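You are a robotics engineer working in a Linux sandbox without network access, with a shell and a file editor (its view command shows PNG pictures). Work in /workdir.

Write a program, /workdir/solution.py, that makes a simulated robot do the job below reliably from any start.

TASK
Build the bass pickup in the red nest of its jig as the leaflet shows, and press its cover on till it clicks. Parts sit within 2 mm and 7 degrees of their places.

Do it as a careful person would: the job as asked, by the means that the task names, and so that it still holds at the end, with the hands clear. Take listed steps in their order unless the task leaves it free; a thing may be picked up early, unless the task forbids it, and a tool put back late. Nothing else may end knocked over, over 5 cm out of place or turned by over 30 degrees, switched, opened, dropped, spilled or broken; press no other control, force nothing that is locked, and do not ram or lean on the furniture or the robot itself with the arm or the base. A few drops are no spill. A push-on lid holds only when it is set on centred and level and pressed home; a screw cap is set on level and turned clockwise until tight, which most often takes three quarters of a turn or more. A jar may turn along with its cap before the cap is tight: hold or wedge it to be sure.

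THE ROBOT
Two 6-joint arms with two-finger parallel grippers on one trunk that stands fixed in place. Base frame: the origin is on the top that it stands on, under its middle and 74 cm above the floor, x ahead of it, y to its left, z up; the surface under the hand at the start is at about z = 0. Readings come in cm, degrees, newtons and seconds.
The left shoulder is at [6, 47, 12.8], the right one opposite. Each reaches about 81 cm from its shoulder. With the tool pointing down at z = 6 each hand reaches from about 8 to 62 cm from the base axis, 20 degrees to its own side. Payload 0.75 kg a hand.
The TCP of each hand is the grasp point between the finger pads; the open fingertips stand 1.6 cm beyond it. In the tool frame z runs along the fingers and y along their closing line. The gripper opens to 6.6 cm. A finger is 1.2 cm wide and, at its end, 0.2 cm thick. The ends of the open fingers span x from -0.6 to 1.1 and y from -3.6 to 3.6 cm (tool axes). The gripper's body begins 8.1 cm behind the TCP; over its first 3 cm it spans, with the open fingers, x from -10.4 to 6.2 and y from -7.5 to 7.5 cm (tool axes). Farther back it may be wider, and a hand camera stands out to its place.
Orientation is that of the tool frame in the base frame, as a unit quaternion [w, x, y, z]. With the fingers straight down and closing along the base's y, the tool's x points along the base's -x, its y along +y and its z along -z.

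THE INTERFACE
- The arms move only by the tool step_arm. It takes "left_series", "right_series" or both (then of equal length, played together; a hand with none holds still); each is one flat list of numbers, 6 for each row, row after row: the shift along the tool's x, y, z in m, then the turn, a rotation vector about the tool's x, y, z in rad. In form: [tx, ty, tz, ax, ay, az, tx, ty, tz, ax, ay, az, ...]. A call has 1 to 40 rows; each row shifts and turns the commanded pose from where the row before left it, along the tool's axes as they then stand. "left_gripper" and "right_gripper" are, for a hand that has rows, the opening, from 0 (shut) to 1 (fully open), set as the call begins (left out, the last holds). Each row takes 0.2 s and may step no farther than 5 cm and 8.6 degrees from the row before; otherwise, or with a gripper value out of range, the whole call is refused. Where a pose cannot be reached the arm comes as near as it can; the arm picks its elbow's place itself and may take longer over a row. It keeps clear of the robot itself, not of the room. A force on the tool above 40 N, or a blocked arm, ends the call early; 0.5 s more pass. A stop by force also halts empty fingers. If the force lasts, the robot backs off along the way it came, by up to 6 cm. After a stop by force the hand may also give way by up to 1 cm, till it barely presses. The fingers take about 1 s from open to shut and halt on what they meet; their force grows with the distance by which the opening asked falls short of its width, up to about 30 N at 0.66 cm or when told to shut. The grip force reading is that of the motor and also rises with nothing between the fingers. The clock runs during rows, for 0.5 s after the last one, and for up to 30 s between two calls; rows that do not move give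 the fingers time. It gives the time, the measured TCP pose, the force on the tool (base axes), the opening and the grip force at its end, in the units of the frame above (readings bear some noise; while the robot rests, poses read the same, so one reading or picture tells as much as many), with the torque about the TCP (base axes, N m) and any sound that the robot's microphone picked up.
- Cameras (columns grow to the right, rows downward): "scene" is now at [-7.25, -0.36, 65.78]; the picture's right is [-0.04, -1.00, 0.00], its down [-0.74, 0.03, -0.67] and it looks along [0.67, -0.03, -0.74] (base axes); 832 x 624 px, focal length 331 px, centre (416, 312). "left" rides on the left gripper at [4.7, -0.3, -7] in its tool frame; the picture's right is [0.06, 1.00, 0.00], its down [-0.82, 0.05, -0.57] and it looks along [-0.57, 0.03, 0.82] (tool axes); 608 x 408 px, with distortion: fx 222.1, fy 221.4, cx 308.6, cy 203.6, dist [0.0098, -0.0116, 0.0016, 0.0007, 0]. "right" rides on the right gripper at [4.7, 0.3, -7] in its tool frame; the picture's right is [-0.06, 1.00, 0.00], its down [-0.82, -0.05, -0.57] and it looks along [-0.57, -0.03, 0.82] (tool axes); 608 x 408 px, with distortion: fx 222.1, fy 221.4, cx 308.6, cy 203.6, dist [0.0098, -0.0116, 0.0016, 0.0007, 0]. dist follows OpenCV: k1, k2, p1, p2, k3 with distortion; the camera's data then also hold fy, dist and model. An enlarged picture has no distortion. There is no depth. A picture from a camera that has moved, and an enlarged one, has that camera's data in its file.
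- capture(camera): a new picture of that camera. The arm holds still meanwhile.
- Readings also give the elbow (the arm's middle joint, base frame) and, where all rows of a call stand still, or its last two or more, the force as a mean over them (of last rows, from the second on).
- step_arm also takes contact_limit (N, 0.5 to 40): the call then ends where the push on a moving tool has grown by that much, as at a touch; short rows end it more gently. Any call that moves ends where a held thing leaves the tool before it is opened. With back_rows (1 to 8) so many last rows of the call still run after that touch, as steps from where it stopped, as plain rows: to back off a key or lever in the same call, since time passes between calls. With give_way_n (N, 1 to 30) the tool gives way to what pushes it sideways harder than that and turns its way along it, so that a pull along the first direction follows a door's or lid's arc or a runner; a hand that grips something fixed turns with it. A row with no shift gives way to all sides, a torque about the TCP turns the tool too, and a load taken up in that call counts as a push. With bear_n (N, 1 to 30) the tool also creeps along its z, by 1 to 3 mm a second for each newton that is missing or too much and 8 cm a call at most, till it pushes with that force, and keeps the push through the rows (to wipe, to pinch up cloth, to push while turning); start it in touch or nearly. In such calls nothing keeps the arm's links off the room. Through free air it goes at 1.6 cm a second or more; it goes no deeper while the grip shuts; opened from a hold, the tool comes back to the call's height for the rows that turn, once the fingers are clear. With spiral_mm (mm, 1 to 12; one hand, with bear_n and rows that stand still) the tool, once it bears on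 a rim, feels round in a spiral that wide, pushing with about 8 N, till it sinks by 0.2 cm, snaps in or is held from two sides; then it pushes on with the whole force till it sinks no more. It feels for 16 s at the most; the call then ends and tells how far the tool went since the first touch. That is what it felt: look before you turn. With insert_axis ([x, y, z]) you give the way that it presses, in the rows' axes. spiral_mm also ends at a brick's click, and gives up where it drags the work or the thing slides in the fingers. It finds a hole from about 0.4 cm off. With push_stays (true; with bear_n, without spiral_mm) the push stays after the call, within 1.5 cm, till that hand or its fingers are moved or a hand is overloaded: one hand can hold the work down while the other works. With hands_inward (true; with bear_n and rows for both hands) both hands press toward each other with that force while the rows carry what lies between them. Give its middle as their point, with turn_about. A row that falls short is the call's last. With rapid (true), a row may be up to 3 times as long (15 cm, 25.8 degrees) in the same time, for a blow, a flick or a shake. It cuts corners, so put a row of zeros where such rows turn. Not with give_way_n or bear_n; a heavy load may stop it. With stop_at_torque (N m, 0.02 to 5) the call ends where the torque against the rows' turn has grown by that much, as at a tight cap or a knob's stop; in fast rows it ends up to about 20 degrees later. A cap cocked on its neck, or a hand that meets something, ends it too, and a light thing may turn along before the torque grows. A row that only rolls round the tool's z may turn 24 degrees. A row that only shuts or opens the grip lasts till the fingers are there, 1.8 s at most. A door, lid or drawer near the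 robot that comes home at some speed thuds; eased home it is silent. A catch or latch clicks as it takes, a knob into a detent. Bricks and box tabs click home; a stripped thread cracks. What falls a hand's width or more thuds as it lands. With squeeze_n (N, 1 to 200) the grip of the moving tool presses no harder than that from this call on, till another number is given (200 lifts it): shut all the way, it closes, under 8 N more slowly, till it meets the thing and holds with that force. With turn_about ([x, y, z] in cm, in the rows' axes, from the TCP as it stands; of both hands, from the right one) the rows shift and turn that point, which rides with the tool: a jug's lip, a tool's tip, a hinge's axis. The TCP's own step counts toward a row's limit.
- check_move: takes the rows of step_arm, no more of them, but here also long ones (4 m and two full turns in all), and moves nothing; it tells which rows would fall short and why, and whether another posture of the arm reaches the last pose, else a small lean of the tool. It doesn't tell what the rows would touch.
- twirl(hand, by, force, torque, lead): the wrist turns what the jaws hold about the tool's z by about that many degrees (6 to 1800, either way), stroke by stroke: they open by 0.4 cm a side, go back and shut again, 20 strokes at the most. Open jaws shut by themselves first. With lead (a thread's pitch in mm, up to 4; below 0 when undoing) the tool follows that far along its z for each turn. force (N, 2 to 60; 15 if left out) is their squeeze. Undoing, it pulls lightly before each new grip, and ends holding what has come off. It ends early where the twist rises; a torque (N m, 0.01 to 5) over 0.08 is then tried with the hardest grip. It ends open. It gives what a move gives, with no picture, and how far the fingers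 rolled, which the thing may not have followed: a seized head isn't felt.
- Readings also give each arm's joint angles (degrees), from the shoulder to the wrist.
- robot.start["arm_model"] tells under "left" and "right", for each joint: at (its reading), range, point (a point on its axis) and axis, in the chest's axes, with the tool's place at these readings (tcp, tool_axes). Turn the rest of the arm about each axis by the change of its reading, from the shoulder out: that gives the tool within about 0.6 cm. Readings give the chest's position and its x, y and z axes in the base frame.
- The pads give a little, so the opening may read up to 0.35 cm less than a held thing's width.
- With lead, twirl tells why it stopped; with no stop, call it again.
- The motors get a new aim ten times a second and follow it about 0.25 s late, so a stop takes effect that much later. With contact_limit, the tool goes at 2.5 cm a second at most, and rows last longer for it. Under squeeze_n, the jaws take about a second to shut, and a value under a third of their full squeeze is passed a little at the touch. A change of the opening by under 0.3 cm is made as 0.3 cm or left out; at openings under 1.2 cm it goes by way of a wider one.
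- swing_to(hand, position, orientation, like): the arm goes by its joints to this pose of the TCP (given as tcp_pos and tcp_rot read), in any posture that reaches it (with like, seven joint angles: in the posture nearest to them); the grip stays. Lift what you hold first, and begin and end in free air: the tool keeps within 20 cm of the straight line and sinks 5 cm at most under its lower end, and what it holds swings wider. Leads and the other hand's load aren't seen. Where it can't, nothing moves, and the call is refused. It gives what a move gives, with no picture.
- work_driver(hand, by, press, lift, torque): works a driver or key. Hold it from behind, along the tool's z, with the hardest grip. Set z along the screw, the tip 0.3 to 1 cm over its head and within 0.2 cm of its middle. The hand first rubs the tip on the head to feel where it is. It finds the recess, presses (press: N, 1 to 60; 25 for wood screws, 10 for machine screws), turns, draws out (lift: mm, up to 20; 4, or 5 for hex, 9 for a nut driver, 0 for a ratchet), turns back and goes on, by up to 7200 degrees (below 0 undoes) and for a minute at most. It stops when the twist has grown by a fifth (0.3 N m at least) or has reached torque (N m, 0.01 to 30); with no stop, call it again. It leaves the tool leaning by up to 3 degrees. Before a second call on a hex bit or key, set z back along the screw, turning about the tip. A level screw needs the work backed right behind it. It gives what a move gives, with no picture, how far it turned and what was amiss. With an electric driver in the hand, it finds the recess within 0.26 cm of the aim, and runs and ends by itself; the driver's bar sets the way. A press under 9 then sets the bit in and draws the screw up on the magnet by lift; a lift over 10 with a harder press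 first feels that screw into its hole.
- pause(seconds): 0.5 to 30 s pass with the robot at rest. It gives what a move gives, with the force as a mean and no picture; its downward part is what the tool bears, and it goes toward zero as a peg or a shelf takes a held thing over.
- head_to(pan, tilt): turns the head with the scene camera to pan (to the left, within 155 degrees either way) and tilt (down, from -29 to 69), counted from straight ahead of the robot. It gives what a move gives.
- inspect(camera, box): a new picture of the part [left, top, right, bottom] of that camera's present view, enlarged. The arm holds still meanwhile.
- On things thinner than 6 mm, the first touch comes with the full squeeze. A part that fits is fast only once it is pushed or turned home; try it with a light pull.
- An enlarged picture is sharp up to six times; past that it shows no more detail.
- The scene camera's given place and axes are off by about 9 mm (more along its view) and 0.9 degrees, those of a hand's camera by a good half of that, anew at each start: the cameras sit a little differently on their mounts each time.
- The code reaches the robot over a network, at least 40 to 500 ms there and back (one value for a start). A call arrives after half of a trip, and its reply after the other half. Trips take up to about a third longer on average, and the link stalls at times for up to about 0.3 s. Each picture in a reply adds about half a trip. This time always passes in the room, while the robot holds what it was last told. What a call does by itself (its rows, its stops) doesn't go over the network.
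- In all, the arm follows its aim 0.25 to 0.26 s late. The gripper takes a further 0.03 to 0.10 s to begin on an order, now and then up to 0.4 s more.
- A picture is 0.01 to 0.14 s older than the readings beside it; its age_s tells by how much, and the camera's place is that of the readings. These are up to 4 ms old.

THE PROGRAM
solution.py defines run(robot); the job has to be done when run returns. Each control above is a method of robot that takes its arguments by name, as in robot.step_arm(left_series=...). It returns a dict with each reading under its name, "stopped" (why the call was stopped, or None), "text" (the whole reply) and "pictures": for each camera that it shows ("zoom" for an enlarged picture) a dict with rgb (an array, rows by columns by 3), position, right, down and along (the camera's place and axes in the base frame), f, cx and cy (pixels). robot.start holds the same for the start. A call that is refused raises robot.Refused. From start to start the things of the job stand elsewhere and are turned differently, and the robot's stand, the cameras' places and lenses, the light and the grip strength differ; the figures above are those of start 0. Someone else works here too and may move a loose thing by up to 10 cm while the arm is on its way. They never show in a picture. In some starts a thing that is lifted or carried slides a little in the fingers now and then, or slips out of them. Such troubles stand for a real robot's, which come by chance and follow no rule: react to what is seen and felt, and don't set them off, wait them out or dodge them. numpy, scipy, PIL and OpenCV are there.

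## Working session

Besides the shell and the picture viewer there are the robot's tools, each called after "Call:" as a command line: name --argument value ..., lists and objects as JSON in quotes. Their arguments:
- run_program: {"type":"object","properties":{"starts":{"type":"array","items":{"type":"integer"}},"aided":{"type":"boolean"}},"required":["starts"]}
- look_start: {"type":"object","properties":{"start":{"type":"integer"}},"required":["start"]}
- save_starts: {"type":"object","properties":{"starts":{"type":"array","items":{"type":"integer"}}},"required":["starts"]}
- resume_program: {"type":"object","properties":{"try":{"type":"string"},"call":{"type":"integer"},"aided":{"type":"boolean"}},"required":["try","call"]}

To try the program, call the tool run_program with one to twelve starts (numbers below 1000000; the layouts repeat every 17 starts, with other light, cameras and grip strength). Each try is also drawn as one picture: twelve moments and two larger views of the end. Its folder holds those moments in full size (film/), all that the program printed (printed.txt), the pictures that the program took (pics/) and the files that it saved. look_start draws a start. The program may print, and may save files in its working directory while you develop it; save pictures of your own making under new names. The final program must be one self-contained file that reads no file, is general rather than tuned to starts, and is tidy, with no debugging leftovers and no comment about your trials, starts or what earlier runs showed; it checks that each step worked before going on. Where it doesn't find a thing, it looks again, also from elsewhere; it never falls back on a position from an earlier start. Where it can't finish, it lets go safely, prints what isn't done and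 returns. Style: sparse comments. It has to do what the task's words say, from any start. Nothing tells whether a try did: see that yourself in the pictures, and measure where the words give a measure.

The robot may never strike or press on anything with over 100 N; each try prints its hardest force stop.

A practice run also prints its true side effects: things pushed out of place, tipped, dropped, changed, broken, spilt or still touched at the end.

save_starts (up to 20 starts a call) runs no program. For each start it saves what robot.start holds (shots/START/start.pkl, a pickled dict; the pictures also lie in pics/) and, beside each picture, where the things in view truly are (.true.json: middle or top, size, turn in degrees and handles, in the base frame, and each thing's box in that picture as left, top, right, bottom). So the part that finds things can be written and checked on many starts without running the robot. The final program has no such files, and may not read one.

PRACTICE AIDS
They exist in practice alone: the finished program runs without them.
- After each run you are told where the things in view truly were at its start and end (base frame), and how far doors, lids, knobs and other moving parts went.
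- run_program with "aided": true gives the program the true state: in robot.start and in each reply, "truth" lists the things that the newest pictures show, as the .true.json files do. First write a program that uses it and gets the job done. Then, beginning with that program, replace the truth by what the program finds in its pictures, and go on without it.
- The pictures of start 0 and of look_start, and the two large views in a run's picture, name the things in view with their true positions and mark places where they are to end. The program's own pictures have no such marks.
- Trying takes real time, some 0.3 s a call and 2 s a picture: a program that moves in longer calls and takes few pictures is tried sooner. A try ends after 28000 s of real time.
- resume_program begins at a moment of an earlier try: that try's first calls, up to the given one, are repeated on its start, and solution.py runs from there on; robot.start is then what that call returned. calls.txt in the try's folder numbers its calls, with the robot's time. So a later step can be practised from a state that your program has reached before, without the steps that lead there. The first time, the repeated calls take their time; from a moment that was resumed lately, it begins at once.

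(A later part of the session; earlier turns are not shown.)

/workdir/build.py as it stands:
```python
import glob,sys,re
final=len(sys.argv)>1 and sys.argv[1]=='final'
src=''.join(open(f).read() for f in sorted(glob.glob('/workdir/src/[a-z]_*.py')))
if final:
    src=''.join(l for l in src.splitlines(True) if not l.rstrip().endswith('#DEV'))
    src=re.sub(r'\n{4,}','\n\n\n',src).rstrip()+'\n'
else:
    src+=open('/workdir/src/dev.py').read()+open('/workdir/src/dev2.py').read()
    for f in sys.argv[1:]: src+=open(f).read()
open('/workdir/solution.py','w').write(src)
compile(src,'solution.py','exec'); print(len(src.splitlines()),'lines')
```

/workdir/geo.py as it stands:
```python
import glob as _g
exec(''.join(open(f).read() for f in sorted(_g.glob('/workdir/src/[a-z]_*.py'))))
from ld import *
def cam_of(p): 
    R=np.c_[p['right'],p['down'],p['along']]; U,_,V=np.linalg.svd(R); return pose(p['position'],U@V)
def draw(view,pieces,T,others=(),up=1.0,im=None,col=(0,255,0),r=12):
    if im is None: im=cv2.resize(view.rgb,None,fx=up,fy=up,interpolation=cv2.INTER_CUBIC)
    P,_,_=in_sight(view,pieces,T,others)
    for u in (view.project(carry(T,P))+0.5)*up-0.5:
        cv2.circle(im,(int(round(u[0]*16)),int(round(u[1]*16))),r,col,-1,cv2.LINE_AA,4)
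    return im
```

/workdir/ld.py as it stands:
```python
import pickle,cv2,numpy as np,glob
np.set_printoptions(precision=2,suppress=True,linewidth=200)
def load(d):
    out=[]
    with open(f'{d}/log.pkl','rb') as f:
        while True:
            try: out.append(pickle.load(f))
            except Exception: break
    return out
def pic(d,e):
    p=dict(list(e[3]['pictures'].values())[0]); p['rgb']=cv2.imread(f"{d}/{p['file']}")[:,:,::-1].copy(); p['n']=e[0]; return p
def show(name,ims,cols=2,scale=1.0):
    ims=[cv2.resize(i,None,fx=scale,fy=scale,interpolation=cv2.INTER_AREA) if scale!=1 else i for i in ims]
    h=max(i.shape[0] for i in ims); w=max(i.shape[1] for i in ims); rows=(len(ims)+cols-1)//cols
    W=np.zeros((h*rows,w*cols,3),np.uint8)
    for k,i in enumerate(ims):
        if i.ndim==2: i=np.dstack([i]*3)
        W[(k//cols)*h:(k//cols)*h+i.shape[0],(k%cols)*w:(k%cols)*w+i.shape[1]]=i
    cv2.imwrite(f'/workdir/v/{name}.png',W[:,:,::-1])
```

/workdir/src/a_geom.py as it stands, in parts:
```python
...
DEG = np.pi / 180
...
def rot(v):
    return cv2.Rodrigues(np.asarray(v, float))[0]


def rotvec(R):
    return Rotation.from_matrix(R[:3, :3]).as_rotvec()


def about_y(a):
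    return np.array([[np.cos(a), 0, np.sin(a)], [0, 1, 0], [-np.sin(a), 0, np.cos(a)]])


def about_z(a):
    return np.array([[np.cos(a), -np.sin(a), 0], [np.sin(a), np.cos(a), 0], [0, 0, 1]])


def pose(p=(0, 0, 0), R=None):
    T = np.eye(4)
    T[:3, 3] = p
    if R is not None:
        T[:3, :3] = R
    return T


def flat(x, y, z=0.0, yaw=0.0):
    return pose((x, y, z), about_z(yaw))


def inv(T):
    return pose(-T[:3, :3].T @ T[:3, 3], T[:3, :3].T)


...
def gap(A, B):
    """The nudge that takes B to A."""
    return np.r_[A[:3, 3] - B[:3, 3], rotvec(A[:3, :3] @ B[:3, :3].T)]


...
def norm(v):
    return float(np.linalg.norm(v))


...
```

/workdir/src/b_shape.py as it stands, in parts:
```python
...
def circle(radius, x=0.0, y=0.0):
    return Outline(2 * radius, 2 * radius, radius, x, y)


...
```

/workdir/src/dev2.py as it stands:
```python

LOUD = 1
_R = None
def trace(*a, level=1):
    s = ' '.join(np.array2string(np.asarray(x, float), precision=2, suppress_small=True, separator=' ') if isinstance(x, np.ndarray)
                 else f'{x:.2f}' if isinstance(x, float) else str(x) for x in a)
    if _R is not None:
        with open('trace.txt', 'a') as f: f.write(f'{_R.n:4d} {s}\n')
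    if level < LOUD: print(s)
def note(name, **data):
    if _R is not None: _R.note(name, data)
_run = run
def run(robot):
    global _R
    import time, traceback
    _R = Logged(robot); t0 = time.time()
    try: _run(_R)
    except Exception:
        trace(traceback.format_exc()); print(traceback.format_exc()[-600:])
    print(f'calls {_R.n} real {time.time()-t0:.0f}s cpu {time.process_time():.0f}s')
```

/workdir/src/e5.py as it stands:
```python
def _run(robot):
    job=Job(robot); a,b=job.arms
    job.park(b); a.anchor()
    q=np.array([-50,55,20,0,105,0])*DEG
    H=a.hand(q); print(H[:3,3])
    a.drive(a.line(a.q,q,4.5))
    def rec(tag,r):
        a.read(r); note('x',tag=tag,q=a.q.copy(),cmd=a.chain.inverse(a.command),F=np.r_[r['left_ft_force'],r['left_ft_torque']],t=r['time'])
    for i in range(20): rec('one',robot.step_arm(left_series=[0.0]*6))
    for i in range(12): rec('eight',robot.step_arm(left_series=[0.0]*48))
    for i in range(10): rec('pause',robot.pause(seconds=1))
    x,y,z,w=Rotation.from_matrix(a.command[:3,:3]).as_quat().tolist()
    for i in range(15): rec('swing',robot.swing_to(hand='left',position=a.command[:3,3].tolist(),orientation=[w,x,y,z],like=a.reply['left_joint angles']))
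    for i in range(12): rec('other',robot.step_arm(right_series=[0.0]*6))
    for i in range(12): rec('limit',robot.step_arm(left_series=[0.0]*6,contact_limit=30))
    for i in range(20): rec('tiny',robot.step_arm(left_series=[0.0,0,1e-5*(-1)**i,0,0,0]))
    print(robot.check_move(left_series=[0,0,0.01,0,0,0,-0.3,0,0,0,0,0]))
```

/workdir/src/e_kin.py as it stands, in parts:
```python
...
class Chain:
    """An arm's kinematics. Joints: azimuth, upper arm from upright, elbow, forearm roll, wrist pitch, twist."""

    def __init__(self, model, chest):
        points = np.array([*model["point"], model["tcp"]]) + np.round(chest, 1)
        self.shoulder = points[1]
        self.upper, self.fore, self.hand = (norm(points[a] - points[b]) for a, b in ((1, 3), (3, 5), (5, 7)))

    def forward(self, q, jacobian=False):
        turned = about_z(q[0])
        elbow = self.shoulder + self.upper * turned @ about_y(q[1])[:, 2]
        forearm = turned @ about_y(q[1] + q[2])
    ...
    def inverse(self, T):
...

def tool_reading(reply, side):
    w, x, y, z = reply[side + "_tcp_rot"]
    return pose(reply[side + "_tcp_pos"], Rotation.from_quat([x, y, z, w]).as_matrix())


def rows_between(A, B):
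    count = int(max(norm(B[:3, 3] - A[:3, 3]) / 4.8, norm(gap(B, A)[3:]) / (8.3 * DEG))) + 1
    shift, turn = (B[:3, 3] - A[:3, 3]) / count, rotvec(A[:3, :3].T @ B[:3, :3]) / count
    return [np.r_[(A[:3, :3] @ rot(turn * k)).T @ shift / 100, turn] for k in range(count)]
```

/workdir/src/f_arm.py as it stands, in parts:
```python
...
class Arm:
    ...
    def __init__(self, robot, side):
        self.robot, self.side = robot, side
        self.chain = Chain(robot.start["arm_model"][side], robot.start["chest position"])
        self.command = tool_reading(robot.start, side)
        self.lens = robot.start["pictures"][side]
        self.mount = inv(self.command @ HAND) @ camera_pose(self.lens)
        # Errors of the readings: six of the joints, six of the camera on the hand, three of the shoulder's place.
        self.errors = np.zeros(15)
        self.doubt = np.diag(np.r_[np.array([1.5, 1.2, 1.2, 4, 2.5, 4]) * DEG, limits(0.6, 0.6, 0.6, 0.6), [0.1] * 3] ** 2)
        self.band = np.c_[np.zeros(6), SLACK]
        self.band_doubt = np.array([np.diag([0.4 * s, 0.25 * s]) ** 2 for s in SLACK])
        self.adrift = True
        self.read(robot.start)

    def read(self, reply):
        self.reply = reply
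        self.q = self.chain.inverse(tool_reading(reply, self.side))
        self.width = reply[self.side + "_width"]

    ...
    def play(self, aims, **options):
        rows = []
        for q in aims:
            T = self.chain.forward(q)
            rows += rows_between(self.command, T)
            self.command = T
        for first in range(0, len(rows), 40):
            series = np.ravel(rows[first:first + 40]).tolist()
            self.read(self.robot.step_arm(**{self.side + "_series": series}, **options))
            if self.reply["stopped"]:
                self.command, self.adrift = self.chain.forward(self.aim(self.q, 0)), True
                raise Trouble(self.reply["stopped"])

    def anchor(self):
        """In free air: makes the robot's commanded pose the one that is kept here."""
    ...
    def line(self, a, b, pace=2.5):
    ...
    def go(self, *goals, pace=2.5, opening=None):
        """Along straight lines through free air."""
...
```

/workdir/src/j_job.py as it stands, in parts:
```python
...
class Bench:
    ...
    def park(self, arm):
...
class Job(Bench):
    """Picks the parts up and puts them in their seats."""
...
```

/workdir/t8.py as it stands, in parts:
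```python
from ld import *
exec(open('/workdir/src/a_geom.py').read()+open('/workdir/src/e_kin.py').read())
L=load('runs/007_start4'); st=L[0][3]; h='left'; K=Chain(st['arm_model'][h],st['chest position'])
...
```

```bash
cd /workdir && cat > d4.py <<'EOF'
import sys
from geo import *
from scipy.optimize import least_squares
np.set_printoptions(precision=3)
L=[e for e in load(sys.argv[1]) if e[1]!='note']; D=np.degrees
st=L[0][3]; print(st['arm_model']['left']); print(st['left_tcp_rot'],st['left_tcp_pos'],st['left_elbow'],st['left_joint angles'],st['chest position'])
print({k:v for k,v in st['pictures']['left'].items()})
for h in ('left','right'):
    K=Chain(st['arm_model'][h],st['chest position']); print(K.shoulder,K.upper,K.fore,K.hand)
    R=[e[3] for e in L if h+'_tcp_pos' in e[3]]; R=[r for i,r in enumerate(R) if i==0 or norm(np.array(r[h+'_tcp_pos'])-R[i-1][h+'_tcp_pos'])>.3]
    q=np.array([D(K.inverse(tool_reading(r,h))) for r in R]); j=np.array([r[h+'_joint angles'] for r in R])[:,[0,1,3,4,5,6]]
    for k in range(6):
        A=np.c_[j[:,k],np.ones(len(j))]; c=np.linalg.lstsq(A,q[:,k],rcond=None)[0]; print(h,k,c,np.std(A@c-q[:,k]).round(3),len(j))
    el=np.array([r[h+'_elbow'] for r in R]); m=np.array([K.shoulder+K.upper*about_z(a[0]*DEG)@about_y(a[1]*DEG)[:,2] for a in q]); print((el-m).mean(0),(el-m).std(0), np.linalg.norm(el-K.shoulder,axis=1).mean(),np.linalg.norm(el-K.shoulder,axis=1).std())
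EOF
python3 d4.py runs/009_start0
```

```text
{'at': [38.91, 1.14, 0.0, 82.76, 0.06, 96.64, 38.81], 'range': [[-175.0, 175.0], [-104.0, 70.0], [0.0, 0.0], [2.0, 178.0], [-175.0, 175.0], [-105.0, 126.0], [-175.0, 175.0]], 'point': [[6.0, 47.0, -4.8], [6.0, 47.0, 0.0], [6.0, 47.0, 0.0], [11.1, 42.89, 29.88], [26.57, 30.4, 32.0], [34.31, 24.15, 33.07], [34.23, 24.21, 22.59]], 'axis': [[0.0, 0.0, -1.0], [0.6281, 0.7782, 0.0], [0.0, 0.0, 0.0], [0.6281, 0.7782, 0.0], [-0.7738, 0.6245, -0.1062], [0.6281, 0.7781, -0.001], [0.008, -0.0052, 1.0]], 'slides': [False, False, False, False, False, False, False], 'tcp': [34.16, 24.26, 13.09], 'tool_axes': [[-1.0, 0.001, 0.0072], [0.0011, 1.0, 0.0052], [-0.0072, 0.0052, -1.0]]}
[-0.004, 0.001, 1.0, 0.003] [34.15, 24.26, 25.89] [11.09, 42.9, 42.7] [38.9, 1.1, 0.0, 82.8, 0.1, 96.6, 38.8] [-0.0, 0.0, 12.8]
{'position': array([29.43, 23.92, 32.9 ]), 'right': array([-0.059,  0.998,  0.006]), 'down': array([0.821, 0.045, 0.569]), 'along': array([ 0.568,  0.038, -0.822]), 'f': 222.1, 'cx': 308.6, 'cy': 203.6, 'fy': 221.4, 'dist': array([ 0.01 , -0.012,  0.002,  0.001,  0.   ]), 'model': 'radial', 'age_s': 0.03, 'file': 'p0000_left.jpg'}
[ 6.  47.  12.8] 30.589483486976366 30.00112997871914 19.98086584710483
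left 0 [-1.001  0.033] 0.039 102
left 1 [ 1.    11.202] 0.049 102
left 2 [  1.   -11.23] 0.07 102
left 3 [-0.994 -0.004] 0.065 102
left 4 [ 1.001 -0.109] 0.069 102
left 5 [-1.   -0.04] 0.065 102
[-0.002 -0.004 -0.003] [0.031 0.032 0.032] 30.587182873912234 0.0292003660841049
[  6.  -47.   12.8] 30.5948181887064 29.98985161683865 19.9716423961576
right 0 [ 1.    -0.008] 0.039 78
right 1 [ 1.001 11.215] 0.073 78
right 2 [  1.002 -11.384] 0.137 78
right 3 [0.998 0.022] 0.065 78
right 4 [0.997 0.279] 0.121 78
right 5 [1.    0.028] 0.066 78
[-0.004 -0.012  0.014] [0.032 0.037 0.041] 30.589376724845504 0.025910018718456204
```

```bash
cd /workdir && cat > d5.py <<'EOF'
import sys
from geo import *
from scipy.optimize import least_squares
np.set_printoptions(precision=4)
L=[e for e in load(sys.argv[1]) if e[1]!='note']; D=np.degrees
st=L[0][3]
for h in ('left','right'):
    K=Chain(st['arm_model'][h],st['chest position'])
    R=[e[3] for e in L if h+'_tcp_pos' in e[3]]; R=[r for i,r in enumerate(R) if i==0 or norm(np.array(r[h+'_tcp_pos'])-R[i-1][h+'_tcp_pos'])>.05]
    sg=np.array([-1,1,1,-1,1,-1]) if h=='left' else np.ones(6)
    T=[tool_reading(r,h) for r in R]; j=np.array([r[h+'_joint angles'] for r in R])[:,[0,1,3,4,5,6]]*sg
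    def res(p):
        K.upper,K.fore,K.hand=p[:3]; K.shoulder=p[9:12]
        return np.concatenate([gap(t,K.forward((a+p[3:9])*DEG))/np.r_[[.025]*3,[.06*DEG]*3] for t,a in zip(T,j)])
    s=least_squares(res,np.r_[30.6,30,20,0,11.3,-11.3,0,0,0,K.shoulder]); print(len(T),s.x,np.sqrt(np.diag(np.linalg.inv(s.jac.T@s.jac))),s.fun.reshape(-1,6).std(0))
for s in range(8):
    st=pickle.load(open(f'shots/{s}/start.pkl','rb')); K=Chain(st['arm_model']['left'],st['chest position']); m=st['arm_model']['left']
    q0=D(K.inverse(pose(np.array(m['tcp'])+st['chest position'],np.array(m['tool_axes']).T)))
    print(K.shoulder,np.array([K.upper,K.fore,K.hand]),q0-np.array(m['at'])[[0,1,3,4,5,6]]*[-1,1,1,-1,1,-1])
EOF
python3 d5.py runs/009_start0
```

```text
218 [ 30.5802  29.9868  19.9365   0.0134  11.2507 -11.261   -0.0097  -0.0155  -0.035    5.9944  46.9981  12.7686] [0.0068 0.0065 0.0308 0.0092 0.0106 0.0185 0.0044 0.0205 0.0102 0.0068 0.0067 0.0336] [1.0637 0.9757 1.1284 1.0355 1.0945 0.976 ]
138 [ 30.5731  30.0025  19.9747  -0.0077  11.2636 -11.2425  -0.0001  -0.0046   0.0262   5.9963 -46.9989  12.8307] [0.0088 0.0068 0.0091 0.008  0.013  0.0187 0.0055 0.0153 0.0094 0.0075 0.0086 0.0166] [1.2072 0.8518 1.335  1.1882 1.1225 1.0371]
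[ 6.  47.  12.8] [30.5895 30.0011 19.9809] [  0.0032  11.2075 -11.2092   0.0326  -0.0299  -0.0389]
[ 6.  47.  12.8] [30.5894 29.9956 19.9817] [ -0.0056  11.1943 -11.1967   0.039   -0.016   -0.0465]
[ 6.  47.  12.8] [30.5855 30.     19.9715] [  0.0065  11.2008 -11.1889   0.0296  -0.0386  -0.0347]
[ 6.  47.  12.8] [30.5909 30.0017 19.9713] [ -0.0058  11.2181 -11.2057   0.0379  -0.0433  -0.0519]
[ 6.  47.  12.8] [30.5913 30.0008 19.9809] [ -0.0123  11.1542 -11.1332   0.0162  -0.066   -0.0618]
[ 6.  47.  12.8] [30.5919 29.9994 19.9712] [ -0.0044  11.2185 -11.2526   0.0277  -0.0003  -0.0516]
[ 6.  47.  12.8] [30.5869 29.9971 19.9811] [ -0.0119  11.2221 -11.2147   0.0339  -0.0454  -0.052 ]
[ 6.  47.  12.8] [30.5897 30.0079 19.981 ] [ -0.0077  11.2071 -11.2224   0.0337  -0.0227  -0.051 ]
```

```bash
cd /workdir && python3 - <<'EOF'
p='/workdir/src/e_kin.py'; s=open(p).read()
s=s.replace('''    def __init__(self, model, chest):
        points = np.array([*model["point"], model["tcp"]]) + np.round(chest, 1)
        self.shoulder = points[1]
        self.upper, self.fore, self.hand = (norm(points[a] - points[b]) for a, b in ((1, 3), (3, 5), (5, 7)))
''','''    JOINTS = [0, 1, 3, 4, 5, 6]
    ROUNDING = np.r_[[0.004] * 3, [0.035 * DEG] * 9]

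    def __init__(self, start, side):
        model = start["arm_model"][side]
        points = np.array([*model["point"], model["tcp"]]) + np.round(start["chest position"], 1)
        self.side, self.shoulder = side, points[1]
        self.upper, self.fore, self.hand = (norm(points[a] - points[b]) for a, b in ((1, 3), (3, 5), (5, 7)))
        q = self.inverse(pose(points[7], np.transpose(model["tool_axes"])))
        self.sense = np.sign((self.forward(q, True)[1][3:].T * np.array(model["axis"])[self.JOINTS]).sum(1)) * DEG
        self.zero = q - self.sense * np.array(model["at"])[self.JOINTS]

    def reading(self, reply):
        """The joint angles that best fit all the rounded readings."""
        q = self.zero + self.sense * np.array(reply[self.side + "_joint angles"])[self.JOINTS]
        w, x, y, z = reply[self.side + "_tcp_rot"]
        T, J = self.forward(q, True)
        miss = gap(pose(reply[self.side + "_tcp_pos"], Rotation.from_quat([x, y, z, w]).as_matrix()), T)
        A, b = np.vstack([J, np.eye(6)]) / self.ROUNDING[:, None], np.r_[miss, np.zeros(6)] / self.ROUNDING
        return q + np.linalg.lstsq(A, b, rcond=None)[0]
''')
a=s.index('def tool_reading'); b=s.index('def rows_between')
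s=s[:a]+s[b:]
s=s.replace('twist."""\n\n    JOINTS','twist."""\n    JOINTS')
open(p,'w').write(s)
p='/workdir/src/f_arm.py'; s=open(p).read()
s=s.replace('''Chain(robot.start["arm_model"][side], robot.start["chest position"])
        self.command = tool_reading(robot.start, side)
''','''Chain(robot.start, side)
        self.read(robot.start)
        self.command = self.chain.forward(self.q)
''').replace('''        self.adrift = True
        self.read(robot.start)
''','''        self.adrift = True
''').replace("self.chain.inverse(tool_reading(reply, self.side))","self.chain.reading(reply)")
open(p,'w').write(s)
EOF
cat > d6.py <<'EOF'
import sys
from geo import *
D=np.degrees
def drives(d):
    L=load(d); st=L[0][3]; K={h:Chain(st,h) for h in ('left','right')}; q={h:K[h].reading(st) for h in K}; before=dict(q); out=[]
    for e in L:
        if e[1]=='note':
            if e[2]=='drive':
                x=dict(e[3]); x['start']=before[x['side']]; x['end']=q[x['side']]; x['i']=e[0]; x['K']=K[x['side']]; x['reply']=rep; out.append(x)
        elif 'left_tcp_pos' in e[3]:
            before=dict(q); q={h:K[h].reading(e[3]) for h in K}; rep=e[3]
    return out
if __name__=='__main__':
  X=drives(sys.argv[1])
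  for h in ('left','right'):
    for j in range(6):
        for s in (1,-1):
            S=[x for x in X if x['side']==h and x['free'] and x['way'][j]==s and s*(x['end'][j]-x['start'][j])>.1*DEG and np.abs(x['end']-x['goal']).max()<2*DEG]
            y=np.array([D(x['lead'][j]-x['end'][j]) for x in S]); q=np.array([x['end'] for x in S]); tr=np.array([abs(D(x['end'][j]-x['start'][j])) for x in S])
            o0,o1,o2=30.6*np.sin(q[:,1]),30*np.sin(q[:,1]+q[:,2]),20*np.sin(q[:,1]+q[:,2]+q[:,4])
            A=np.c_[np.ones(len(y)),tr>3]
            if j==1: A=np.c_[A,o0,o1,o2]
            if j in(2,4): A=np.c_[A,o2]
            c=np.linalg.lstsq(A,y,rcond=None)[0]; r=y-A@c
            print(h,j,s,len(y),'mean %.2f sd %.2f'%(y.mean(),y.std()),np.round(c*np.r_[1,1,[10]*(len(c)-2)],2),'res %.3f small %.3f'%(r.std(),r[tr<1].std()))
EOF
python3 d6.py runs/009_start0
```

```text
left 0 1 25 mean 0.04 sd 0.18 [ 0.08 -0.08] res 0.179 small 0.082
left 0 -1 19 mean -0.12 sd 0.10 [-0.15  0.05] res 0.093 small 0.109
left 1 1 49 mean -0.15 sd 0.15 [-0.23  0.01  0.03  0.02  0.42] res 0.145 small 0.139
left 1 -1 33 mean -2.06 sd 0.23 [-1.37  0.05 -0.29 -0.09  0.16] res 0.151 small 0.162
left 2 1 31 mean -0.33 sd 0.32 [-0.29 -0.09  0.53] res 0.306 small 0.252
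left 2 -1 24 mean -1.01 sd 0.39 [-1.01 -0.23 -1.63] res 0.354 small 0.380
left 3 1 31 mean 0.16 sd 0.14 [ 0.16 -0.01] res 0.137 small 0.137
left 3 -1 31 mean 0.02 sd 0.12 [0.02 0.02] res 0.123 small 0.120
left 4 1 42 mean 0.54 sd 0.27 [0.56 0.02 0.62] res 0.267 small 0.215
left 4 -1 43 mean 0.14 sd 0.29 [ 0.15 -0.02 -0.76] res 0.270 small 0.237
left 5 1 34 mean 0.18 sd 0.18 [ 0.19 -0.03] res 0.176 small 0.162
left 5 -1 39 mean -0.10 sd 0.16 [-0.09 -0.03] res 0.161 small 0.161
right 0 1 11 mean 0.09 sd 0.07 [0.06 0.07] res 0.060 small 0.038
right 0 -1 15 mean -0.13 sd 0.08 [-0.13  0.01] res 0.079 small 0.032
right 1 1 33 mean -0.77 sd 0.44 [-0.39  0.21 -0.38  0.19 -0.19] res 0.309 small 0.348
right 1 -1 28 mean -2.88 sd 0.94 [-0.64  0.39 -0.56 -0.39 -0.17] res 0.317 small 0.315
right 2 1 19 mean 0.26 sd 0.37 [ 0.38 -0.29  0.15] res 0.325 small 0.000
right 2 -1 11 mean -0.38 sd 0.34 [-0.27 -0.34  0.2 ] res 0.299 small 0.291
right 3 1 29 mean 0.32 sd 0.17 [ 0.34 -0.15] res 0.158 small 0.171
right 3 -1 18 mean 0.09 sd 0.18 [ 0.13 -0.24] res 0.160 small 0.170
right 4 1 20 mean 0.11 sd 0.27 [ 0.06  0.19 -0.2 ] res 0.238 small 0.239
right 4 -1 33 mean -0.25 sd 0.28 [-0.24  0.03 -0.1 ] res 0.266 small 0.200
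right 5 1 23 mean -0.09 sd 0.18 [-0.14  0.28] res 0.150 small 0.172
right 5 -1 34 mean -0.29 sd 0.17 [-0.32  0.22] res 0.154 small 0.141
```

```bash
cd /workdir && cat > d7.py <<'EOF'
import sys
from geo import *
D=np.degrees
def calls(d):
    L=[e for e in load(d) if e[1]!='note']; st=L[0][3]; K={h:Chain(st,h) for h in ('left','right')}; q={h:K[h].reading(st) for h in K}; C={h:K[h].forward(q[h]) for h in K}; out=[]
    for e in L[1:]:
        if 'left_tcp_pos' not in e[3]: continue
        before=dict(q); q={h:K[h].reading(e[3]) for h in K}
        if e[1]=='swing_to':
            w,x,y,z=e[2]['orientation']; C[e[2]['hand']]=pose(e[2]['position'],Rotation.from_quat([x,y,z,w]).as_matrix())
        if e[1]=='step_arm':
            for h in K:
                if h+'_series' in e[2]:
                    cs=[K[h].inverse(C[h])]
                    for r in np.reshape(e[2][h+'_series'],(-1,6)):
                        C[h]=C[h]@pose(r[:3]*100,rot(r[3:])); cs.append(K[h].inverse(C[h]))
                    out.append(dict(i=e[0],h=h,cs=np.array(cs),q0=before[h],q1=q[h],K=K[h],F=np.r_[e[3][h+'_ft_force'],e[3][h+'_ft_torque']],k=e[2],w=e[3][h+'_width'],t=e[3]['time']))
    return out
def plot(series,name,W=1400,H=220,rng=1.0):
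    ims=[]
    for title,pts,lo,hi in series:
        im=np.full((H,W,3),255,np.uint8); n=max(p[0] for p in pts)+1
        for g in np.arange(np.ceil(lo/.5)*.5,hi,.5): y=int(H*(hi-g)/(hi-lo)); cv2.line(im,(0,y),(W,y),(200,200,200)); cv2.putText(im,f'{g}',(0,y),0,.4,(0,0,0))
        for x,y,c in pts: cv2.circle(im,(int(30+x*(W-40)/n),int(H*(hi-y)/(hi-lo))),3,c,-1)
        cv2.putText(im,title,(40,14),0,.5,(0,0,0)); ims.append(im)
    show(name,ims,1)
if __name__=='__main__':
    X=[x for x in calls(sys.argv[1]) if x['h']==sys.argv[2]]
    S=[]
    for j in range(6):
        pts=[]
        for n,x in enumerate(X):
            e=D(x['cs'][-4:,j]-x['q1'][j]); m=D(x['q1'][j]-x['q0'][j]); big=np.abs(x['q1']-x['q0']).max()>3*DEG
            if m>.08: pts.append((n,e.max(),(255,150,150) if big else (255,0,0)))
            elif m<-.08: pts.append((n,e.min(),(150,150,255) if big else (0,0,255)))
        S.append((f'joint {j}',pts,*((-4.2,.6) if j==1 else (-1.7,1.2) if j in(2,4) else (-.7,.7))))
    plot(S,'a',H=180)
EOF
python3 d7.py runs/009_start0 left
```

```text
(no output)
```

View /workdir/v/a.png

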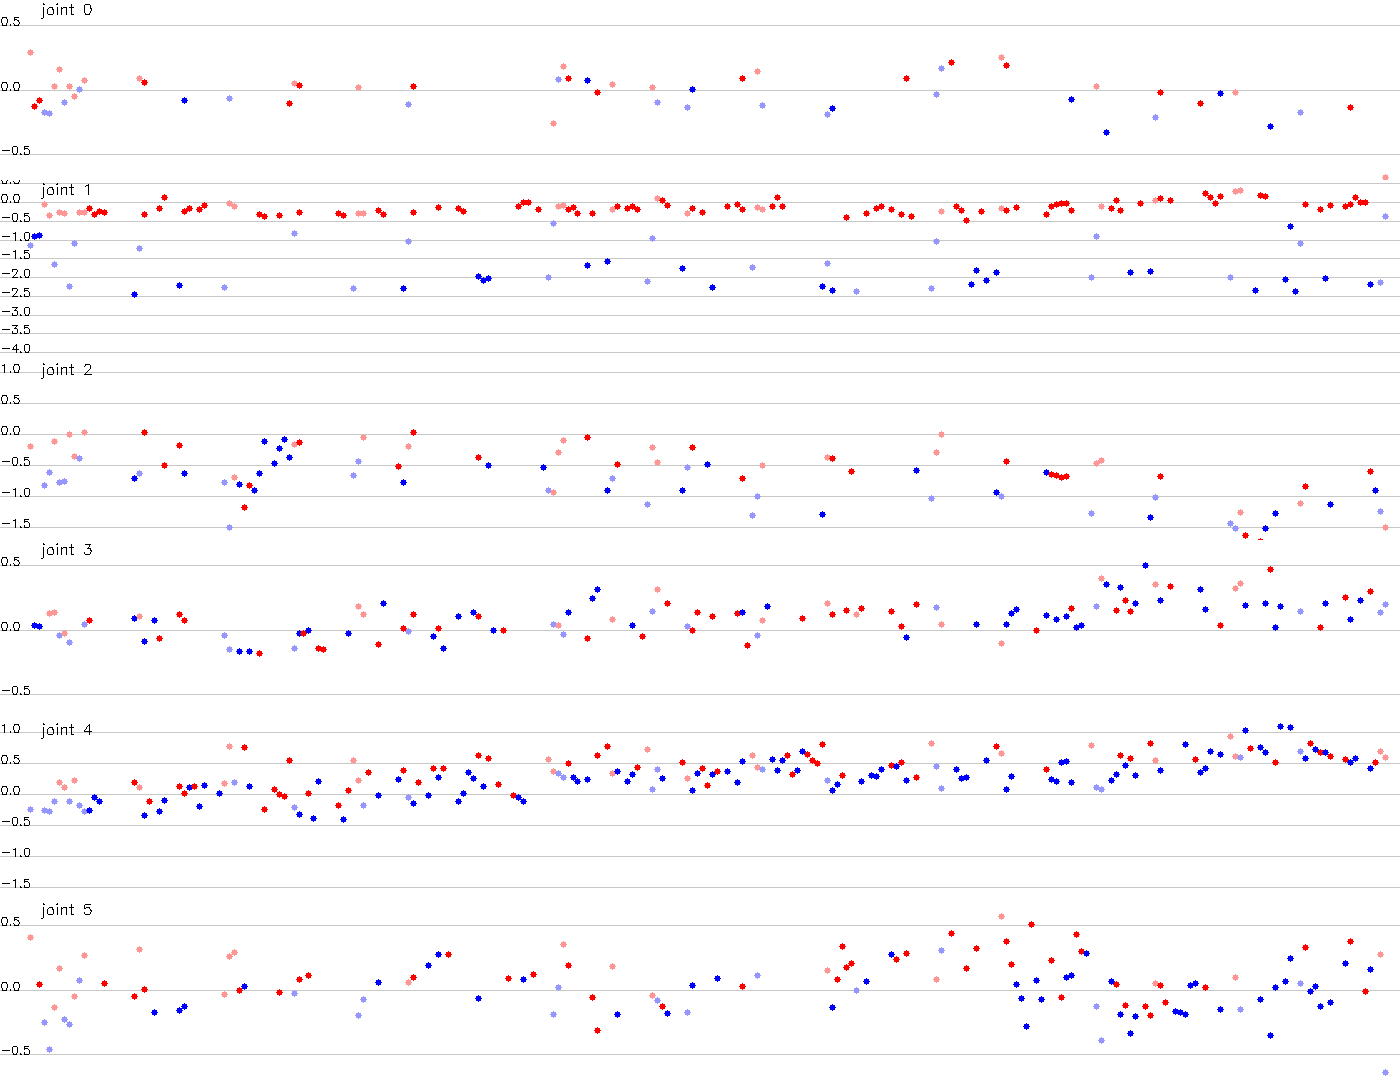

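```bash
cd /workdir && cat > d8.py <<'EOF'
import sys
from geo import *
D=np.degrees
L=[e for e in load(sys.argv[1]) if e[1]!='note']; st=L[0][3]; K={h:Chain(st,h) for h in ('left','right')}
Q=[{h:K[h].reading(e[3]) for h in K} if 'left_tcp_pos' in e[3] else None for e in L]
def rnd(T,pd,qd):
    q=Rotation.from_matrix(T[:3,:3]).as_quat()
    return pose(np.round(T[:3,3],pd) if pd is not None else T[:3,3],Rotation.from_quat(np.round(q,qd) if qd is not None else q).as_matrix())
def test(mode,pd,qd,rowd=None,order=0):
    q=Q[0]; C={h:K[h].forward(q[h]) for h in K}; E={(h,j,s):[] for h in K for j in range(6) for s in (1,-1)}
    for e,qq in zip(L[1:],Q[1:]):
        if qq is None: continue
        before,q=q,qq
        if e[1]=='swing_to':
            w,x,y,z=e[2]['orientation']; C[e[2]['hand']]=pose(e[2]['position'],Rotation.from_quat([x,y,z,w]).as_matrix())
        if e[1]=='step_arm':
            for h in K:
                if h+'_series' in e[2]:
                    if mode in('call','both'): C[h]=rnd(C[h],pd,qd)
                    cs=[C[h]]
                    for r in np.reshape(e[2][h+'_series'],(-1,6)):
                        if rowd: r=np.round(r,rowd)
                        C[h]=C[h]@pose(r[:3]*100,rot(r[3:]))
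                        if mode=='row': C[h]=rnd(C[h],pd,qd)
                        cs.append(rnd(C[h],pd,qd) if mode in('out','both') else C[h])
                    cs=np.array([K[h].inverse(c) for c in cs[-4:]])
                    for j in range(6):
                        m=D(q[h][j]-before[h][j]); d=D(cs[:,j]-q[h][j])
                        if m>.1: E[h,j,1].append(d.max())
                        elif m<-.1: E[h,j,-1].append(d.min())
    print(mode,pd,qd,rowd,'sd',np.array([np.mean([np.std(E[h,j,s]) for h in K for s in (1,-1)]) for j in range(6)]),'diff',np.array([np.mean([np.median(np.abs(np.diff(E[h,j,s]))) for h in K for s in (1,-1)]) for j in range(6)]))
test('none',None,None)
for m in ('call','row','out','both'):
    for pd,qd in ((2,3),(2,4),(1,3),(3,4)): test(m,pd,qd)
for rd in (3,4,5): test('none',None,None,rd)
EOF
python3 d8.py runs/009_start0
```

```text
none None None None sd [0.11 0.52 0.47 0.17 0.32 0.19] diff [0.08 0.38 0.24 0.12 0.19 0.15]
call 2 3 None sd [0.14 0.51 0.69 0.19 0.55 0.3 ] diff [0.08 0.38 0.27 0.14 0.21 0.17]
call 2 4 None sd [0.11 0.51 0.47 0.16 0.31 0.19] diff [0.07 0.38 0.24 0.12 0.19 0.15]
call 1 3 None sd [0.27 0.88 1.   0.18 0.62 0.34] diff [0.14 0.46 0.38 0.13 0.27 0.16]
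call 3 4 None sd [0.11 0.52 0.47 0.16 0.31 0.2 ] diff [0.08 0.38 0.24 0.12 0.19 0.15]
row 2 3 None sd [0.4  0.58 0.74 0.72 0.56 0.7 ] diff [0.16 0.34 0.32 0.17 0.23 0.23]
row 2 4 None sd [0.2  0.56 0.7  0.18 0.43 0.24] diff [0.1  0.4  0.25 0.12 0.19 0.14]
row 1 3 None sd [1.47 3.05 6.54 0.83 4.12 1.82] diff [0.48 0.44 0.59 0.19 0.32 0.23]
row 3 4 None sd [0.13 0.56 0.57 0.18 0.38 0.2 ] diff [0.08 0.39 0.26 0.11 0.19 0.15]
out 2 3 None sd [0.11 0.52 0.47 0.17 0.32 0.19] diff [0.08 0.4  0.25 0.12 0.2  0.14]
out 2 4 None sd [0.11 0.52 0.47 0.17 0.32 0.19] diff [0.08 0.38 0.25 0.12 0.19 0.15]
out 1 3 None sd [0.12 0.52 0.49 0.17 0.33 0.19] diff [0.09 0.39 0.27 0.12 0.2  0.15]
out 3 4 None sd [0.11 0.52 0.47 0.17 0.32 0.19] diff [0.08 0.38 0.24 0.11 0.19 0.15]
both 2 3 None sd [0.14 0.51 0.69 0.19 0.54 0.3 ] diff [0.08 0.38 0.26 0.14 0.21 0.16]
both 2 4 None sd [0.11 0.51 0.46 0.16 0.31 0.19] diff [0.07 0.38 0.24 0.11 0.19 0.15]
both 1 3 None sd [0.29 0.89 1.   0.18 0.62 0.35] diff [0.14 0.45 0.38 0.13 0.27 0.18]
both 3 4 None sd [0.11 0.52 0.47 0.16 0.31 0.2 ] diff [0.08 0.38 0.23 0.12 0.19 0.15]
none None None 3 sd [0.71 1.64 3.99 0.32 1.91 0.67] diff [0.23 0.47 0.44 0.14 0.3  0.23]
none None None 4 sd [0.09 0.47 0.33 0.16 0.25 0.18] diff [0.08 0.39 0.24 0.12 0.2  0.15]
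none None None 5 sd [0.11 0.52 0.48 0.17 0.32 0.19] diff [0.08 0.38 0.24 0.12 0.2  0.15]
```

```bash
cd /workdir && sed -i 's/C\[h\]=C\[h\]@pose(r\[:3\]\*100,rot(r\[3:\]))/r=np.round(r,4); C[h]=C[h]@pose(r[:3]*100,rot(r[3:]))/' d7.py && cat > d9.py <<'EOF'
from d7 import *
for run in ('007_start4','007_start8'):
  X=calls('runs/'+run)
  for h in ('left','right'):
    S=[x for x in X if x['h']==h and len(x['cs'])<=7 and np.abs(x['q1']-x['q0']).max()<1*DEG]
    print(run,h,len(S))
    for j in range(6):
        o=[]
        for s in (1,-1):
            v=[D(x['cs'][1,j]-x['q1'][j]) for x in S if s*D(x['q1'][j]-x['q0'][j])>.08 and s*(x['cs'][1,j]-x['cs'][-1,j])>0]
            w=[x for x in S if s*D(x['q1'][j]-x['q0'][j])>.08 and s*(x['cs'][1,j]-x['cs'][-1,j])<0]
            o.append(f'{s}: n={len(v)} {np.mean(v):.2f} sd {np.std(v):.3f} wrongway {len(w)}')
        print('  ',j,*o)
X=calls('runs/007_start4'); 
for x in [x for x in X if x['h']=='left'][3:28]: print(len(x['cs'])-1,'lead-q0',D(x['cs'][1]-x['q0']),'rest-q0',D(x['cs'][-1]-x['q0']),'moved',D(x['q1']-x['q0']))
EOF
python3 d9.py
```

```text
007_start4 left 60
   0 1: n=16 0.25 sd 0.056 wrongway 0 -1: n=18 0.00 sd 0.051 wrongway 0
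   1 1: n=9 0.44 sd 0.101 wrongway 0 -1: n=1 -1.52 sd 0.000 wrongway 0
   2 1: n=16 0.38 sd 0.126 wrongway 0 -1: n=20 -0.29 sd 0.188 wrongway 1
   3 1: n=1 -0.44 sd 0.000 wrongway 54 -1: n=1 -0.64 sd 0.000 wrongway 0
   4 1: n=14 0.19 sd 0.131 wrongway 9 -1: n=16 -0.28 sd 0.122 wrongway 3
   5 1: n=18 0.26 sd 0.132 wrongway 0 -1: n=12 -0.00 sd 0.068 wrongway 1
007_start4 right 60
   0 1: n=23 0.08 sd 0.054 wrongway 0 -1: n=21 -0.17 sd 0.060 wrongway 0
   1 1: n=14 0.64 sd 0.148 wrongway 0 -1: n=11 -1.56 sd 0.106 wrongway 0
   2 1: n=23 0.21 sd 0.146 wrongway 2 -1: n=27 -0.40 sd 0.167 wrongway 0
   3 1: n=21 0.38 sd 0.094 wrongway 0 -1: n=7 -0.01 sd 0.086 wrongway 14
   4 1: n=14 0.25 sd 0.157 wrongway 8 -1: n=23 -0.18 sd 0.116 wrongway 1
   5 1: n=18 0.04 sd 0.115 wrongway 2 -1: n=26 -0.30 sd 0.134 wrongway 0
007_start8 left 60
   0 1: n=21 0.18 sd 0.084 wrongway 0 -1: n=23 -0.14 sd 0.065 wrongway 0
   1 1: n=4 0.30 sd 0.158 wrongway 0 -1: n=1 -1.73 sd 0.000 wrongway 0
   2 1: n=22 0.39 sd 0.181 wrongway 0 -1: n=9 -0.03 sd 0.126 wrongway 10
   3 1: n=4 0.01 sd 0.064 wrongway 17 -1: n=20 -0.37 sd 0.108 wrongway 0
   4 1: n=13 0.08 sd 0.203 wrongway 8 -1: n=29 -0.29 sd 0.171 wrongway 0
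   5 1: n=19 0.14 sd 0.151 wrongway 1 -1: n=20 -0.14 sd 0.141 wrongway 0
007_start8 right 59
   0 1: n=26 0.16 sd 0.051 wrongway 0 -1: n=20 -0.09 sd 0.082 wrongway 0
   1 1: n=17 0.49 sd 0.114 wrongway 0 -1: n=10 -1.52 sd 0.118 wrongway 0
   2 1: n=20 0.41 sd 0.177 wrongway 1 -1: n=19 -0.32 sd 0.172 wrongway 0
   3 1: n=5 0.09 sd 0.079 wrongway 14 -1: n=17 -0.33 sd 0.086 wrongway 0
   4 1: n=14 0.13 sd 0.158 wrongway 10 -1: n=22 -0.30 sd 0.191 wrongway 0
   5 1: n=23 0.15 sd 0.114 wrongway 0 -1: n=20 -0.12 sd 0.087 wrongway 0
4 lead-q0 [-0.3  -1.71  0.46 -0.35  0.59  0.58] rest-q0 [-0.1  -0.61 -0.01 -0.05  0.24  0.33] moved [-0.25 -0.02  0.24  0.36 -0.04  0.38]
6 lead-q0 [-0.16 -1.84 -0.55 -0.39  0.47 -0.15] rest-q0 [ 0.03 -0.74 -0.05 -0.09  0.12  0.03] moved [-0.16 -0.   -0.11  0.57  0.21 -0.2 ]
3 lead-q0 [-0.25  0.88  0.42 -0.39 -0.65  0.59] rest-q0 [-0.05 -0.23 -0.05 -0.09 -0.29  0.34] moved [-0.3   0.4   0.04  0.43  0.03  0.17]
4 lead-q0 [ 0.45  1.03 -0.54 -0.41  0.38  0.35] rest-q0 [ 0.25 -0.07 -0.03 -0.11  0.03  0.1 ] moved [ 0.19  0.4  -0.1   0.56  0.12  0.07]
6 lead-q0 [-0.23 -1.56 -0.94 -0.49 -0.19  0.41] rest-q0 [-0.03 -0.46 -0.44 -0.19  0.08  0.17] moved [-0.2  -0.03 -0.79  0.37 -0.03 -0.03]
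3 lead-q0 [-0.11 -1.64  0.86 -0.66  0.19 -0.43] rest-q0 [ 0.   -0.55  0.38 -0.36 -0.09 -0.17] moved [-0.11 -0.02  0.5   0.09 -0.33 -0.52]
4 lead-q0 [-0.26  0.83 -0.41 -0.61  0.31  0.56] rest-q0 [-0.07 -0.28  0.08 -0.31 -0.04  0.3 ] moved [-0.33  0.36 -0.07  0.26  0.29  0.17]
6 lead-q0 [ 0.38 -1.9  -0.65 -0.7  -0.6  -0.67] rest-q0 [ 0.17 -0.8  -0.15 -0.4  -0.24 -0.43] moved [ 0.09 -0.04 -0.35  0.15 -0.17 -0.72]
3 lead-q0 [ 0.19 -1.94  0.94 -0.36  0.59  0.56] rest-q0 [ 0.01 -0.84  0.44 -0.06  0.24  0.32] moved [-0.02 -0.05  0.75  0.43  0.26  0.13]
4 lead-q0 [ 0.4   0.79  0.66 -0.7  -0.49  0.54] rest-q0 [ 0.2  -0.29  0.15 -0.4  -0.14  0.28] moved [0.08 0.38 0.04 0.28 0.04 0.07]
6 lead-q0 [ 0.24  1.01 -0.69 -0.7   0.38 -0.12] rest-q0 [ 0.04 -0.09 -0.2  -0.4   0.04  0.02] moved [ 0.09  0.72 -0.44 -0.02  0.33 -0.12]
3 lead-q0 [ 0.14 -1.85  0.89 -0.24  0.18  0.35] rest-q0 [-0.   -0.76  0.4  -0.02 -0.06  0.1 ] moved [-0.01 -0.04  0.53  0.44 -0.1   0.27]
4 lead-q0 [ 0.23 -1.89 -0.51 -0.45 -0.5  -0.59] rest-q0 [ 0.03 -0.79 -0.02 -0.15 -0.15 -0.33] moved [-0.03 -0.   -0.48  0.41 -0.09 -0.57]
6 lead-q0 [ 0.49 -1.91  0.59 -0.26 -0.49  0.49] rest-q0 [ 0.29 -0.81  0.09 -0.   -0.14  0.24] moved [ 0.22 -0.05  0.14  0.46  0.01  0.18]
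3 lead-q0 [ 0.28 -1.66 -0.61 -0.25  0.38  0.42] rest-q0 [ 0.09 -0.57 -0.09 -0.    0.03  0.18] moved [ 0.02  0.03 -0.47  0.52  0.15 -0.  ]
4 lead-q0 [-0.44 -1.6  -0.71 -0.64  0.77  0.29] rest-q0 [-0.24 -0.5  -0.21 -0.34  0.41  0.04] moved [-0.44 -0.03 -0.39  0.17  0.4  -0.  ]
6 lead-q0 [ 0.21 -1.86  0.34 -0.34 -0.28  0.61] rest-q0 [ 0.02 -0.78 -0.02 -0.04  0.05  0.35] moved [ 0.   -0.03 -0.01  0.35 -0.1   0.34]
3 lead-q0 [ 0.17 -1.84 -0.84 -0.31 -0.24  0.35] rest-q0 [ 0.   -0.74 -0.35 -0.01  0.02  0.1 ] moved [-0.04 -0.03 -0.37  0.59 -0.05  0.01]
4 lead-q0 [ 0.38 -1.88  0.75 -0.52 -0.23  0.36] rest-q0 [ 0.18 -0.77  0.24 -0.22  0.02  0.11] moved [ 0.05 -0.06  0.59  0.09 -0.25 -0.01]
6 lead-q0 [ 0.57 -1.82  0.43 -0.26  0.32  0.34] rest-q0 [ 0.37 -0.72 -0.01 -0.05  0.02  0.09] moved [ 0.31  0.02  0.16  0.34 -0.25  0.18]
3 lead-q0 [ 0.41 -1.6   0.86 -0.7  -0.59 -0.5 ] rest-q0 [ 0.21 -0.51  0.39 -0.4  -0.26 -0.25] moved [ 0.16 -0.08  0.43  0.28 -0.38 -0.41]
4 lead-q0 [ 0.59 -1.6   0.88 -0.52  0.65  0.59] rest-q0 [ 0.39 -0.49  0.37 -0.22  0.3   0.34] moved [ 0.41 -0.01  0.43  0.22  0.52  0.53]
6 lead-q0 [ 0.49 -1.65  0.61 -0.3  -0.44  0.38] rest-q0 [ 0.29 -0.55  0.12 -0.01 -0.1   0.12] moved [ 0.3   0.    0.2   0.42 -0.01  0.18]
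3 lead-q0 [ 0.3   0.71 -0.42 -0.37 -0.6  -0.23] rest-q0 [ 0.1  -0.4   0.05 -0.07 -0.26  0.02] moved [ 0.03  0.2  -0.06  0.26 -0.23 -0.27]
4 lead-q0 [ 0.37 -1.91 -0.8  -0.22  0.61 -0.53] rest-q0 [ 0.16 -0.81 -0.29  0.    0.25 -0.28] moved [ 0.16 -0.03 -0.68  0.4   0.45 -0.47]
```

```bash
cd /workdir && python3 - <<'EOF'
p='/workdir/src/e_kin.py'; s=open(p).read()
a=s.index('def rows_between')
s=s[:a]+'''def rows_between(A, B):
    """Rows from A to B, rounded as the robot rounds them, and the pose at which they end."""
    rows = []
    for left in range(int(max(norm(B[:3, 3] - A[:3, 3]) / 4.8, norm(gap(B, A)[3:]) / (8.3 * DEG))) + 1, 0, -1):
        rest = inv(A) @ B
        rows.append(np.round(np.r_[rest[:3, 3] / 100, rotvec(rest)] / left, 4))
        A = A @ pose(rows[-1][:3] * 100, rot(rows[-1][3:]))
    return rows, A
'''
open(p,'w').write(s)
p='/workdir/src/f_arm.py'; s=open(p).read()
s=s.replace('''            T = self.chain.forward(q)
            rows += rows_between(self.command, T)
            self.command = T
''','''            more, self.command = rows_between(self.command, self.chain.forward(q))
            rows += more
''')
open(p,'w').write(s)
EOF
cat > src/e5.py <<'EOF'
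def _run(robot):
    job=Job(robot); a,b=job.arms
    job.park(b); a.anchor()
    H=flat(33,10,9,np.pi/2); a.go(H,pace=4.5); a.anchor()
    def rec(tag):
        r=a.reply; note('x',tag=tag,q=a.q.copy(),cmd=a.chain.inverse(a.command),F=np.r_[r['left_ft_force'],r['left_ft_torque']],t=r['time'])
    def swing(q):
        a.command=a.chain.forward(q); x,y,z,w=Rotation.from_matrix(a.command[:3,:3]).as_quat().tolist()
        a.read(robot.swing_to(hand='left',position=a.command[:3,3].tolist(),orientation=[w,x,y,z],like=a.reply['left_joint angles']))
    c=a.chain.inverse(a.command)
    for tag,f in (('one',lambda q:a.play([q])),('four',lambda q:a.play([q]*4)),('swing',swing)):
        for d,n in ((0.06,25),(-0.06,25),(0.25,10),(-0.25,10)):
            for i in range(n):
                c=c+d*DEG*np.array([1,2,-1,1,1,1]); f(c); rec(tag)
EOF
python3 build.py src/e5.py
```

```text
1727 lines
```

Call:
run_program --starts '[0]' --aided true

```text
start 0: the program ran to its end; ended at 269 s after 215 calls; force stops 0; side effects: none; picture: runs/011_start0/film.png
truly, at the start (base frame, cm): pickup base plate middle [20.1, 5.5, 1.0], turned -66.0 degrees; bar magnet middle [35.1, -3.9, 0.5], turned -31.0 degrees; maple spacer middle [45.7, 18.6, 0.5], turned 144.0 degrees; wound coil middle [18.3, 22.3, 0.6], turned -168.0 degrees; maple spacer middle [16.4, -20.3, 0.5], turned 75.0 degrees; wound coil middle [34.4, 35.3, 0.6], turned -112.0 degrees; pole piece middle [47.1, 5.1, 1.1], turned -54.0 degrees; pole piece middle [20.9, -21.3, 1.1], turned 67.0 degrees; pole piece middle [38.4, -10.5, 1.1], turned -39.0 degrees; pole piece middle [29.1, -15.8, 1.1], turned -160.0 degrees; pole piece middle [35.7, 25.6, 1.1], turned -94.0 degrees; pole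 piece middle [62.0, -4.6, 1.1], turned 9.0 degrees; pole piece middle [44.7, 12.5, 1.1], turned -43.0 degrees; pole piece middle [19.8, 14.4, 1.1], turned 159.0 degrees; pickup cover middle [45.4, -4.9, 1.2], turned -103.0 degrees; leaflet middle [61.7, 21.7, 13.3], turned -92.0 degrees
truly, at the end (base frame, cm): pickup base plate middle [20.1, 5.5, 1.0], turned -66.0 degrees; bar magnet middle [35.1, -3.9, 0.5], turned -31.0 degrees; maple spacer middle [45.7, 18.6, 0.5], turned 144.0 degrees; wound coil middle [18.3, 22.3, 0.6], turned -168.0 degrees; maple spacer middle [16.4, -20.3, 0.5], turned 75.0 degrees; wound coil middle [34.4, 35.3, 0.6], turned -112.0 degrees; pole piece middle [47.1, 5.1, 1.1], turned -54.0 degrees; pole piece middle [20.9, -21.3, 1.1], turned 67.0 degrees; pole piece middle [38.4, -10.5, 1.1], turned -39.0 degrees; pole piece middle [29.1, -15.8, 1.1], turned -160.0 degrees; pole piece middle [35.7, 25.6, 1.1], turned -94.0 degrees; pole piece middle [62.0, -4.6, 1.1], turned 9.0 degrees; pole piece middle [44.7, 12.5, 1.1], turned -43.0 degrees; pole piece middle [19.8, 14.4, 1.1], turned 159.0 degrees; pickup cover middle [45.4, -4.9, 1.2], turned -103.0 degrees; lower cross brace middle [34.9, -40.0, 0.8], turned 0.0 degrees
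calls 216 real 127s cpu 1s
```

```bash
cd /workdir && cat > d10.py <<'EOF'
from d7 import *
X=[e[3] for e in load(sys.argv[1]) if e[1]=='note' and e[2]=='x']
S=[]
for j in range(6):
    col={'one':(255,0,0),'four':(0,150,0),'swing':(0,0,255)}
    S.append((f'joint {j}',[(n,D(x['cmd'][j]-x['q'][j]),col.get(x['tag'],(0,0,0))) for n,x in enumerate(X)],*((-2.7,.6) if j==1 else (-1.1,.6) if j==2 else (-.7,.7))))
plot(S,'a',H=170)
EOF
python3 d10.py runs/011_start0
```

```text
(no output)
```

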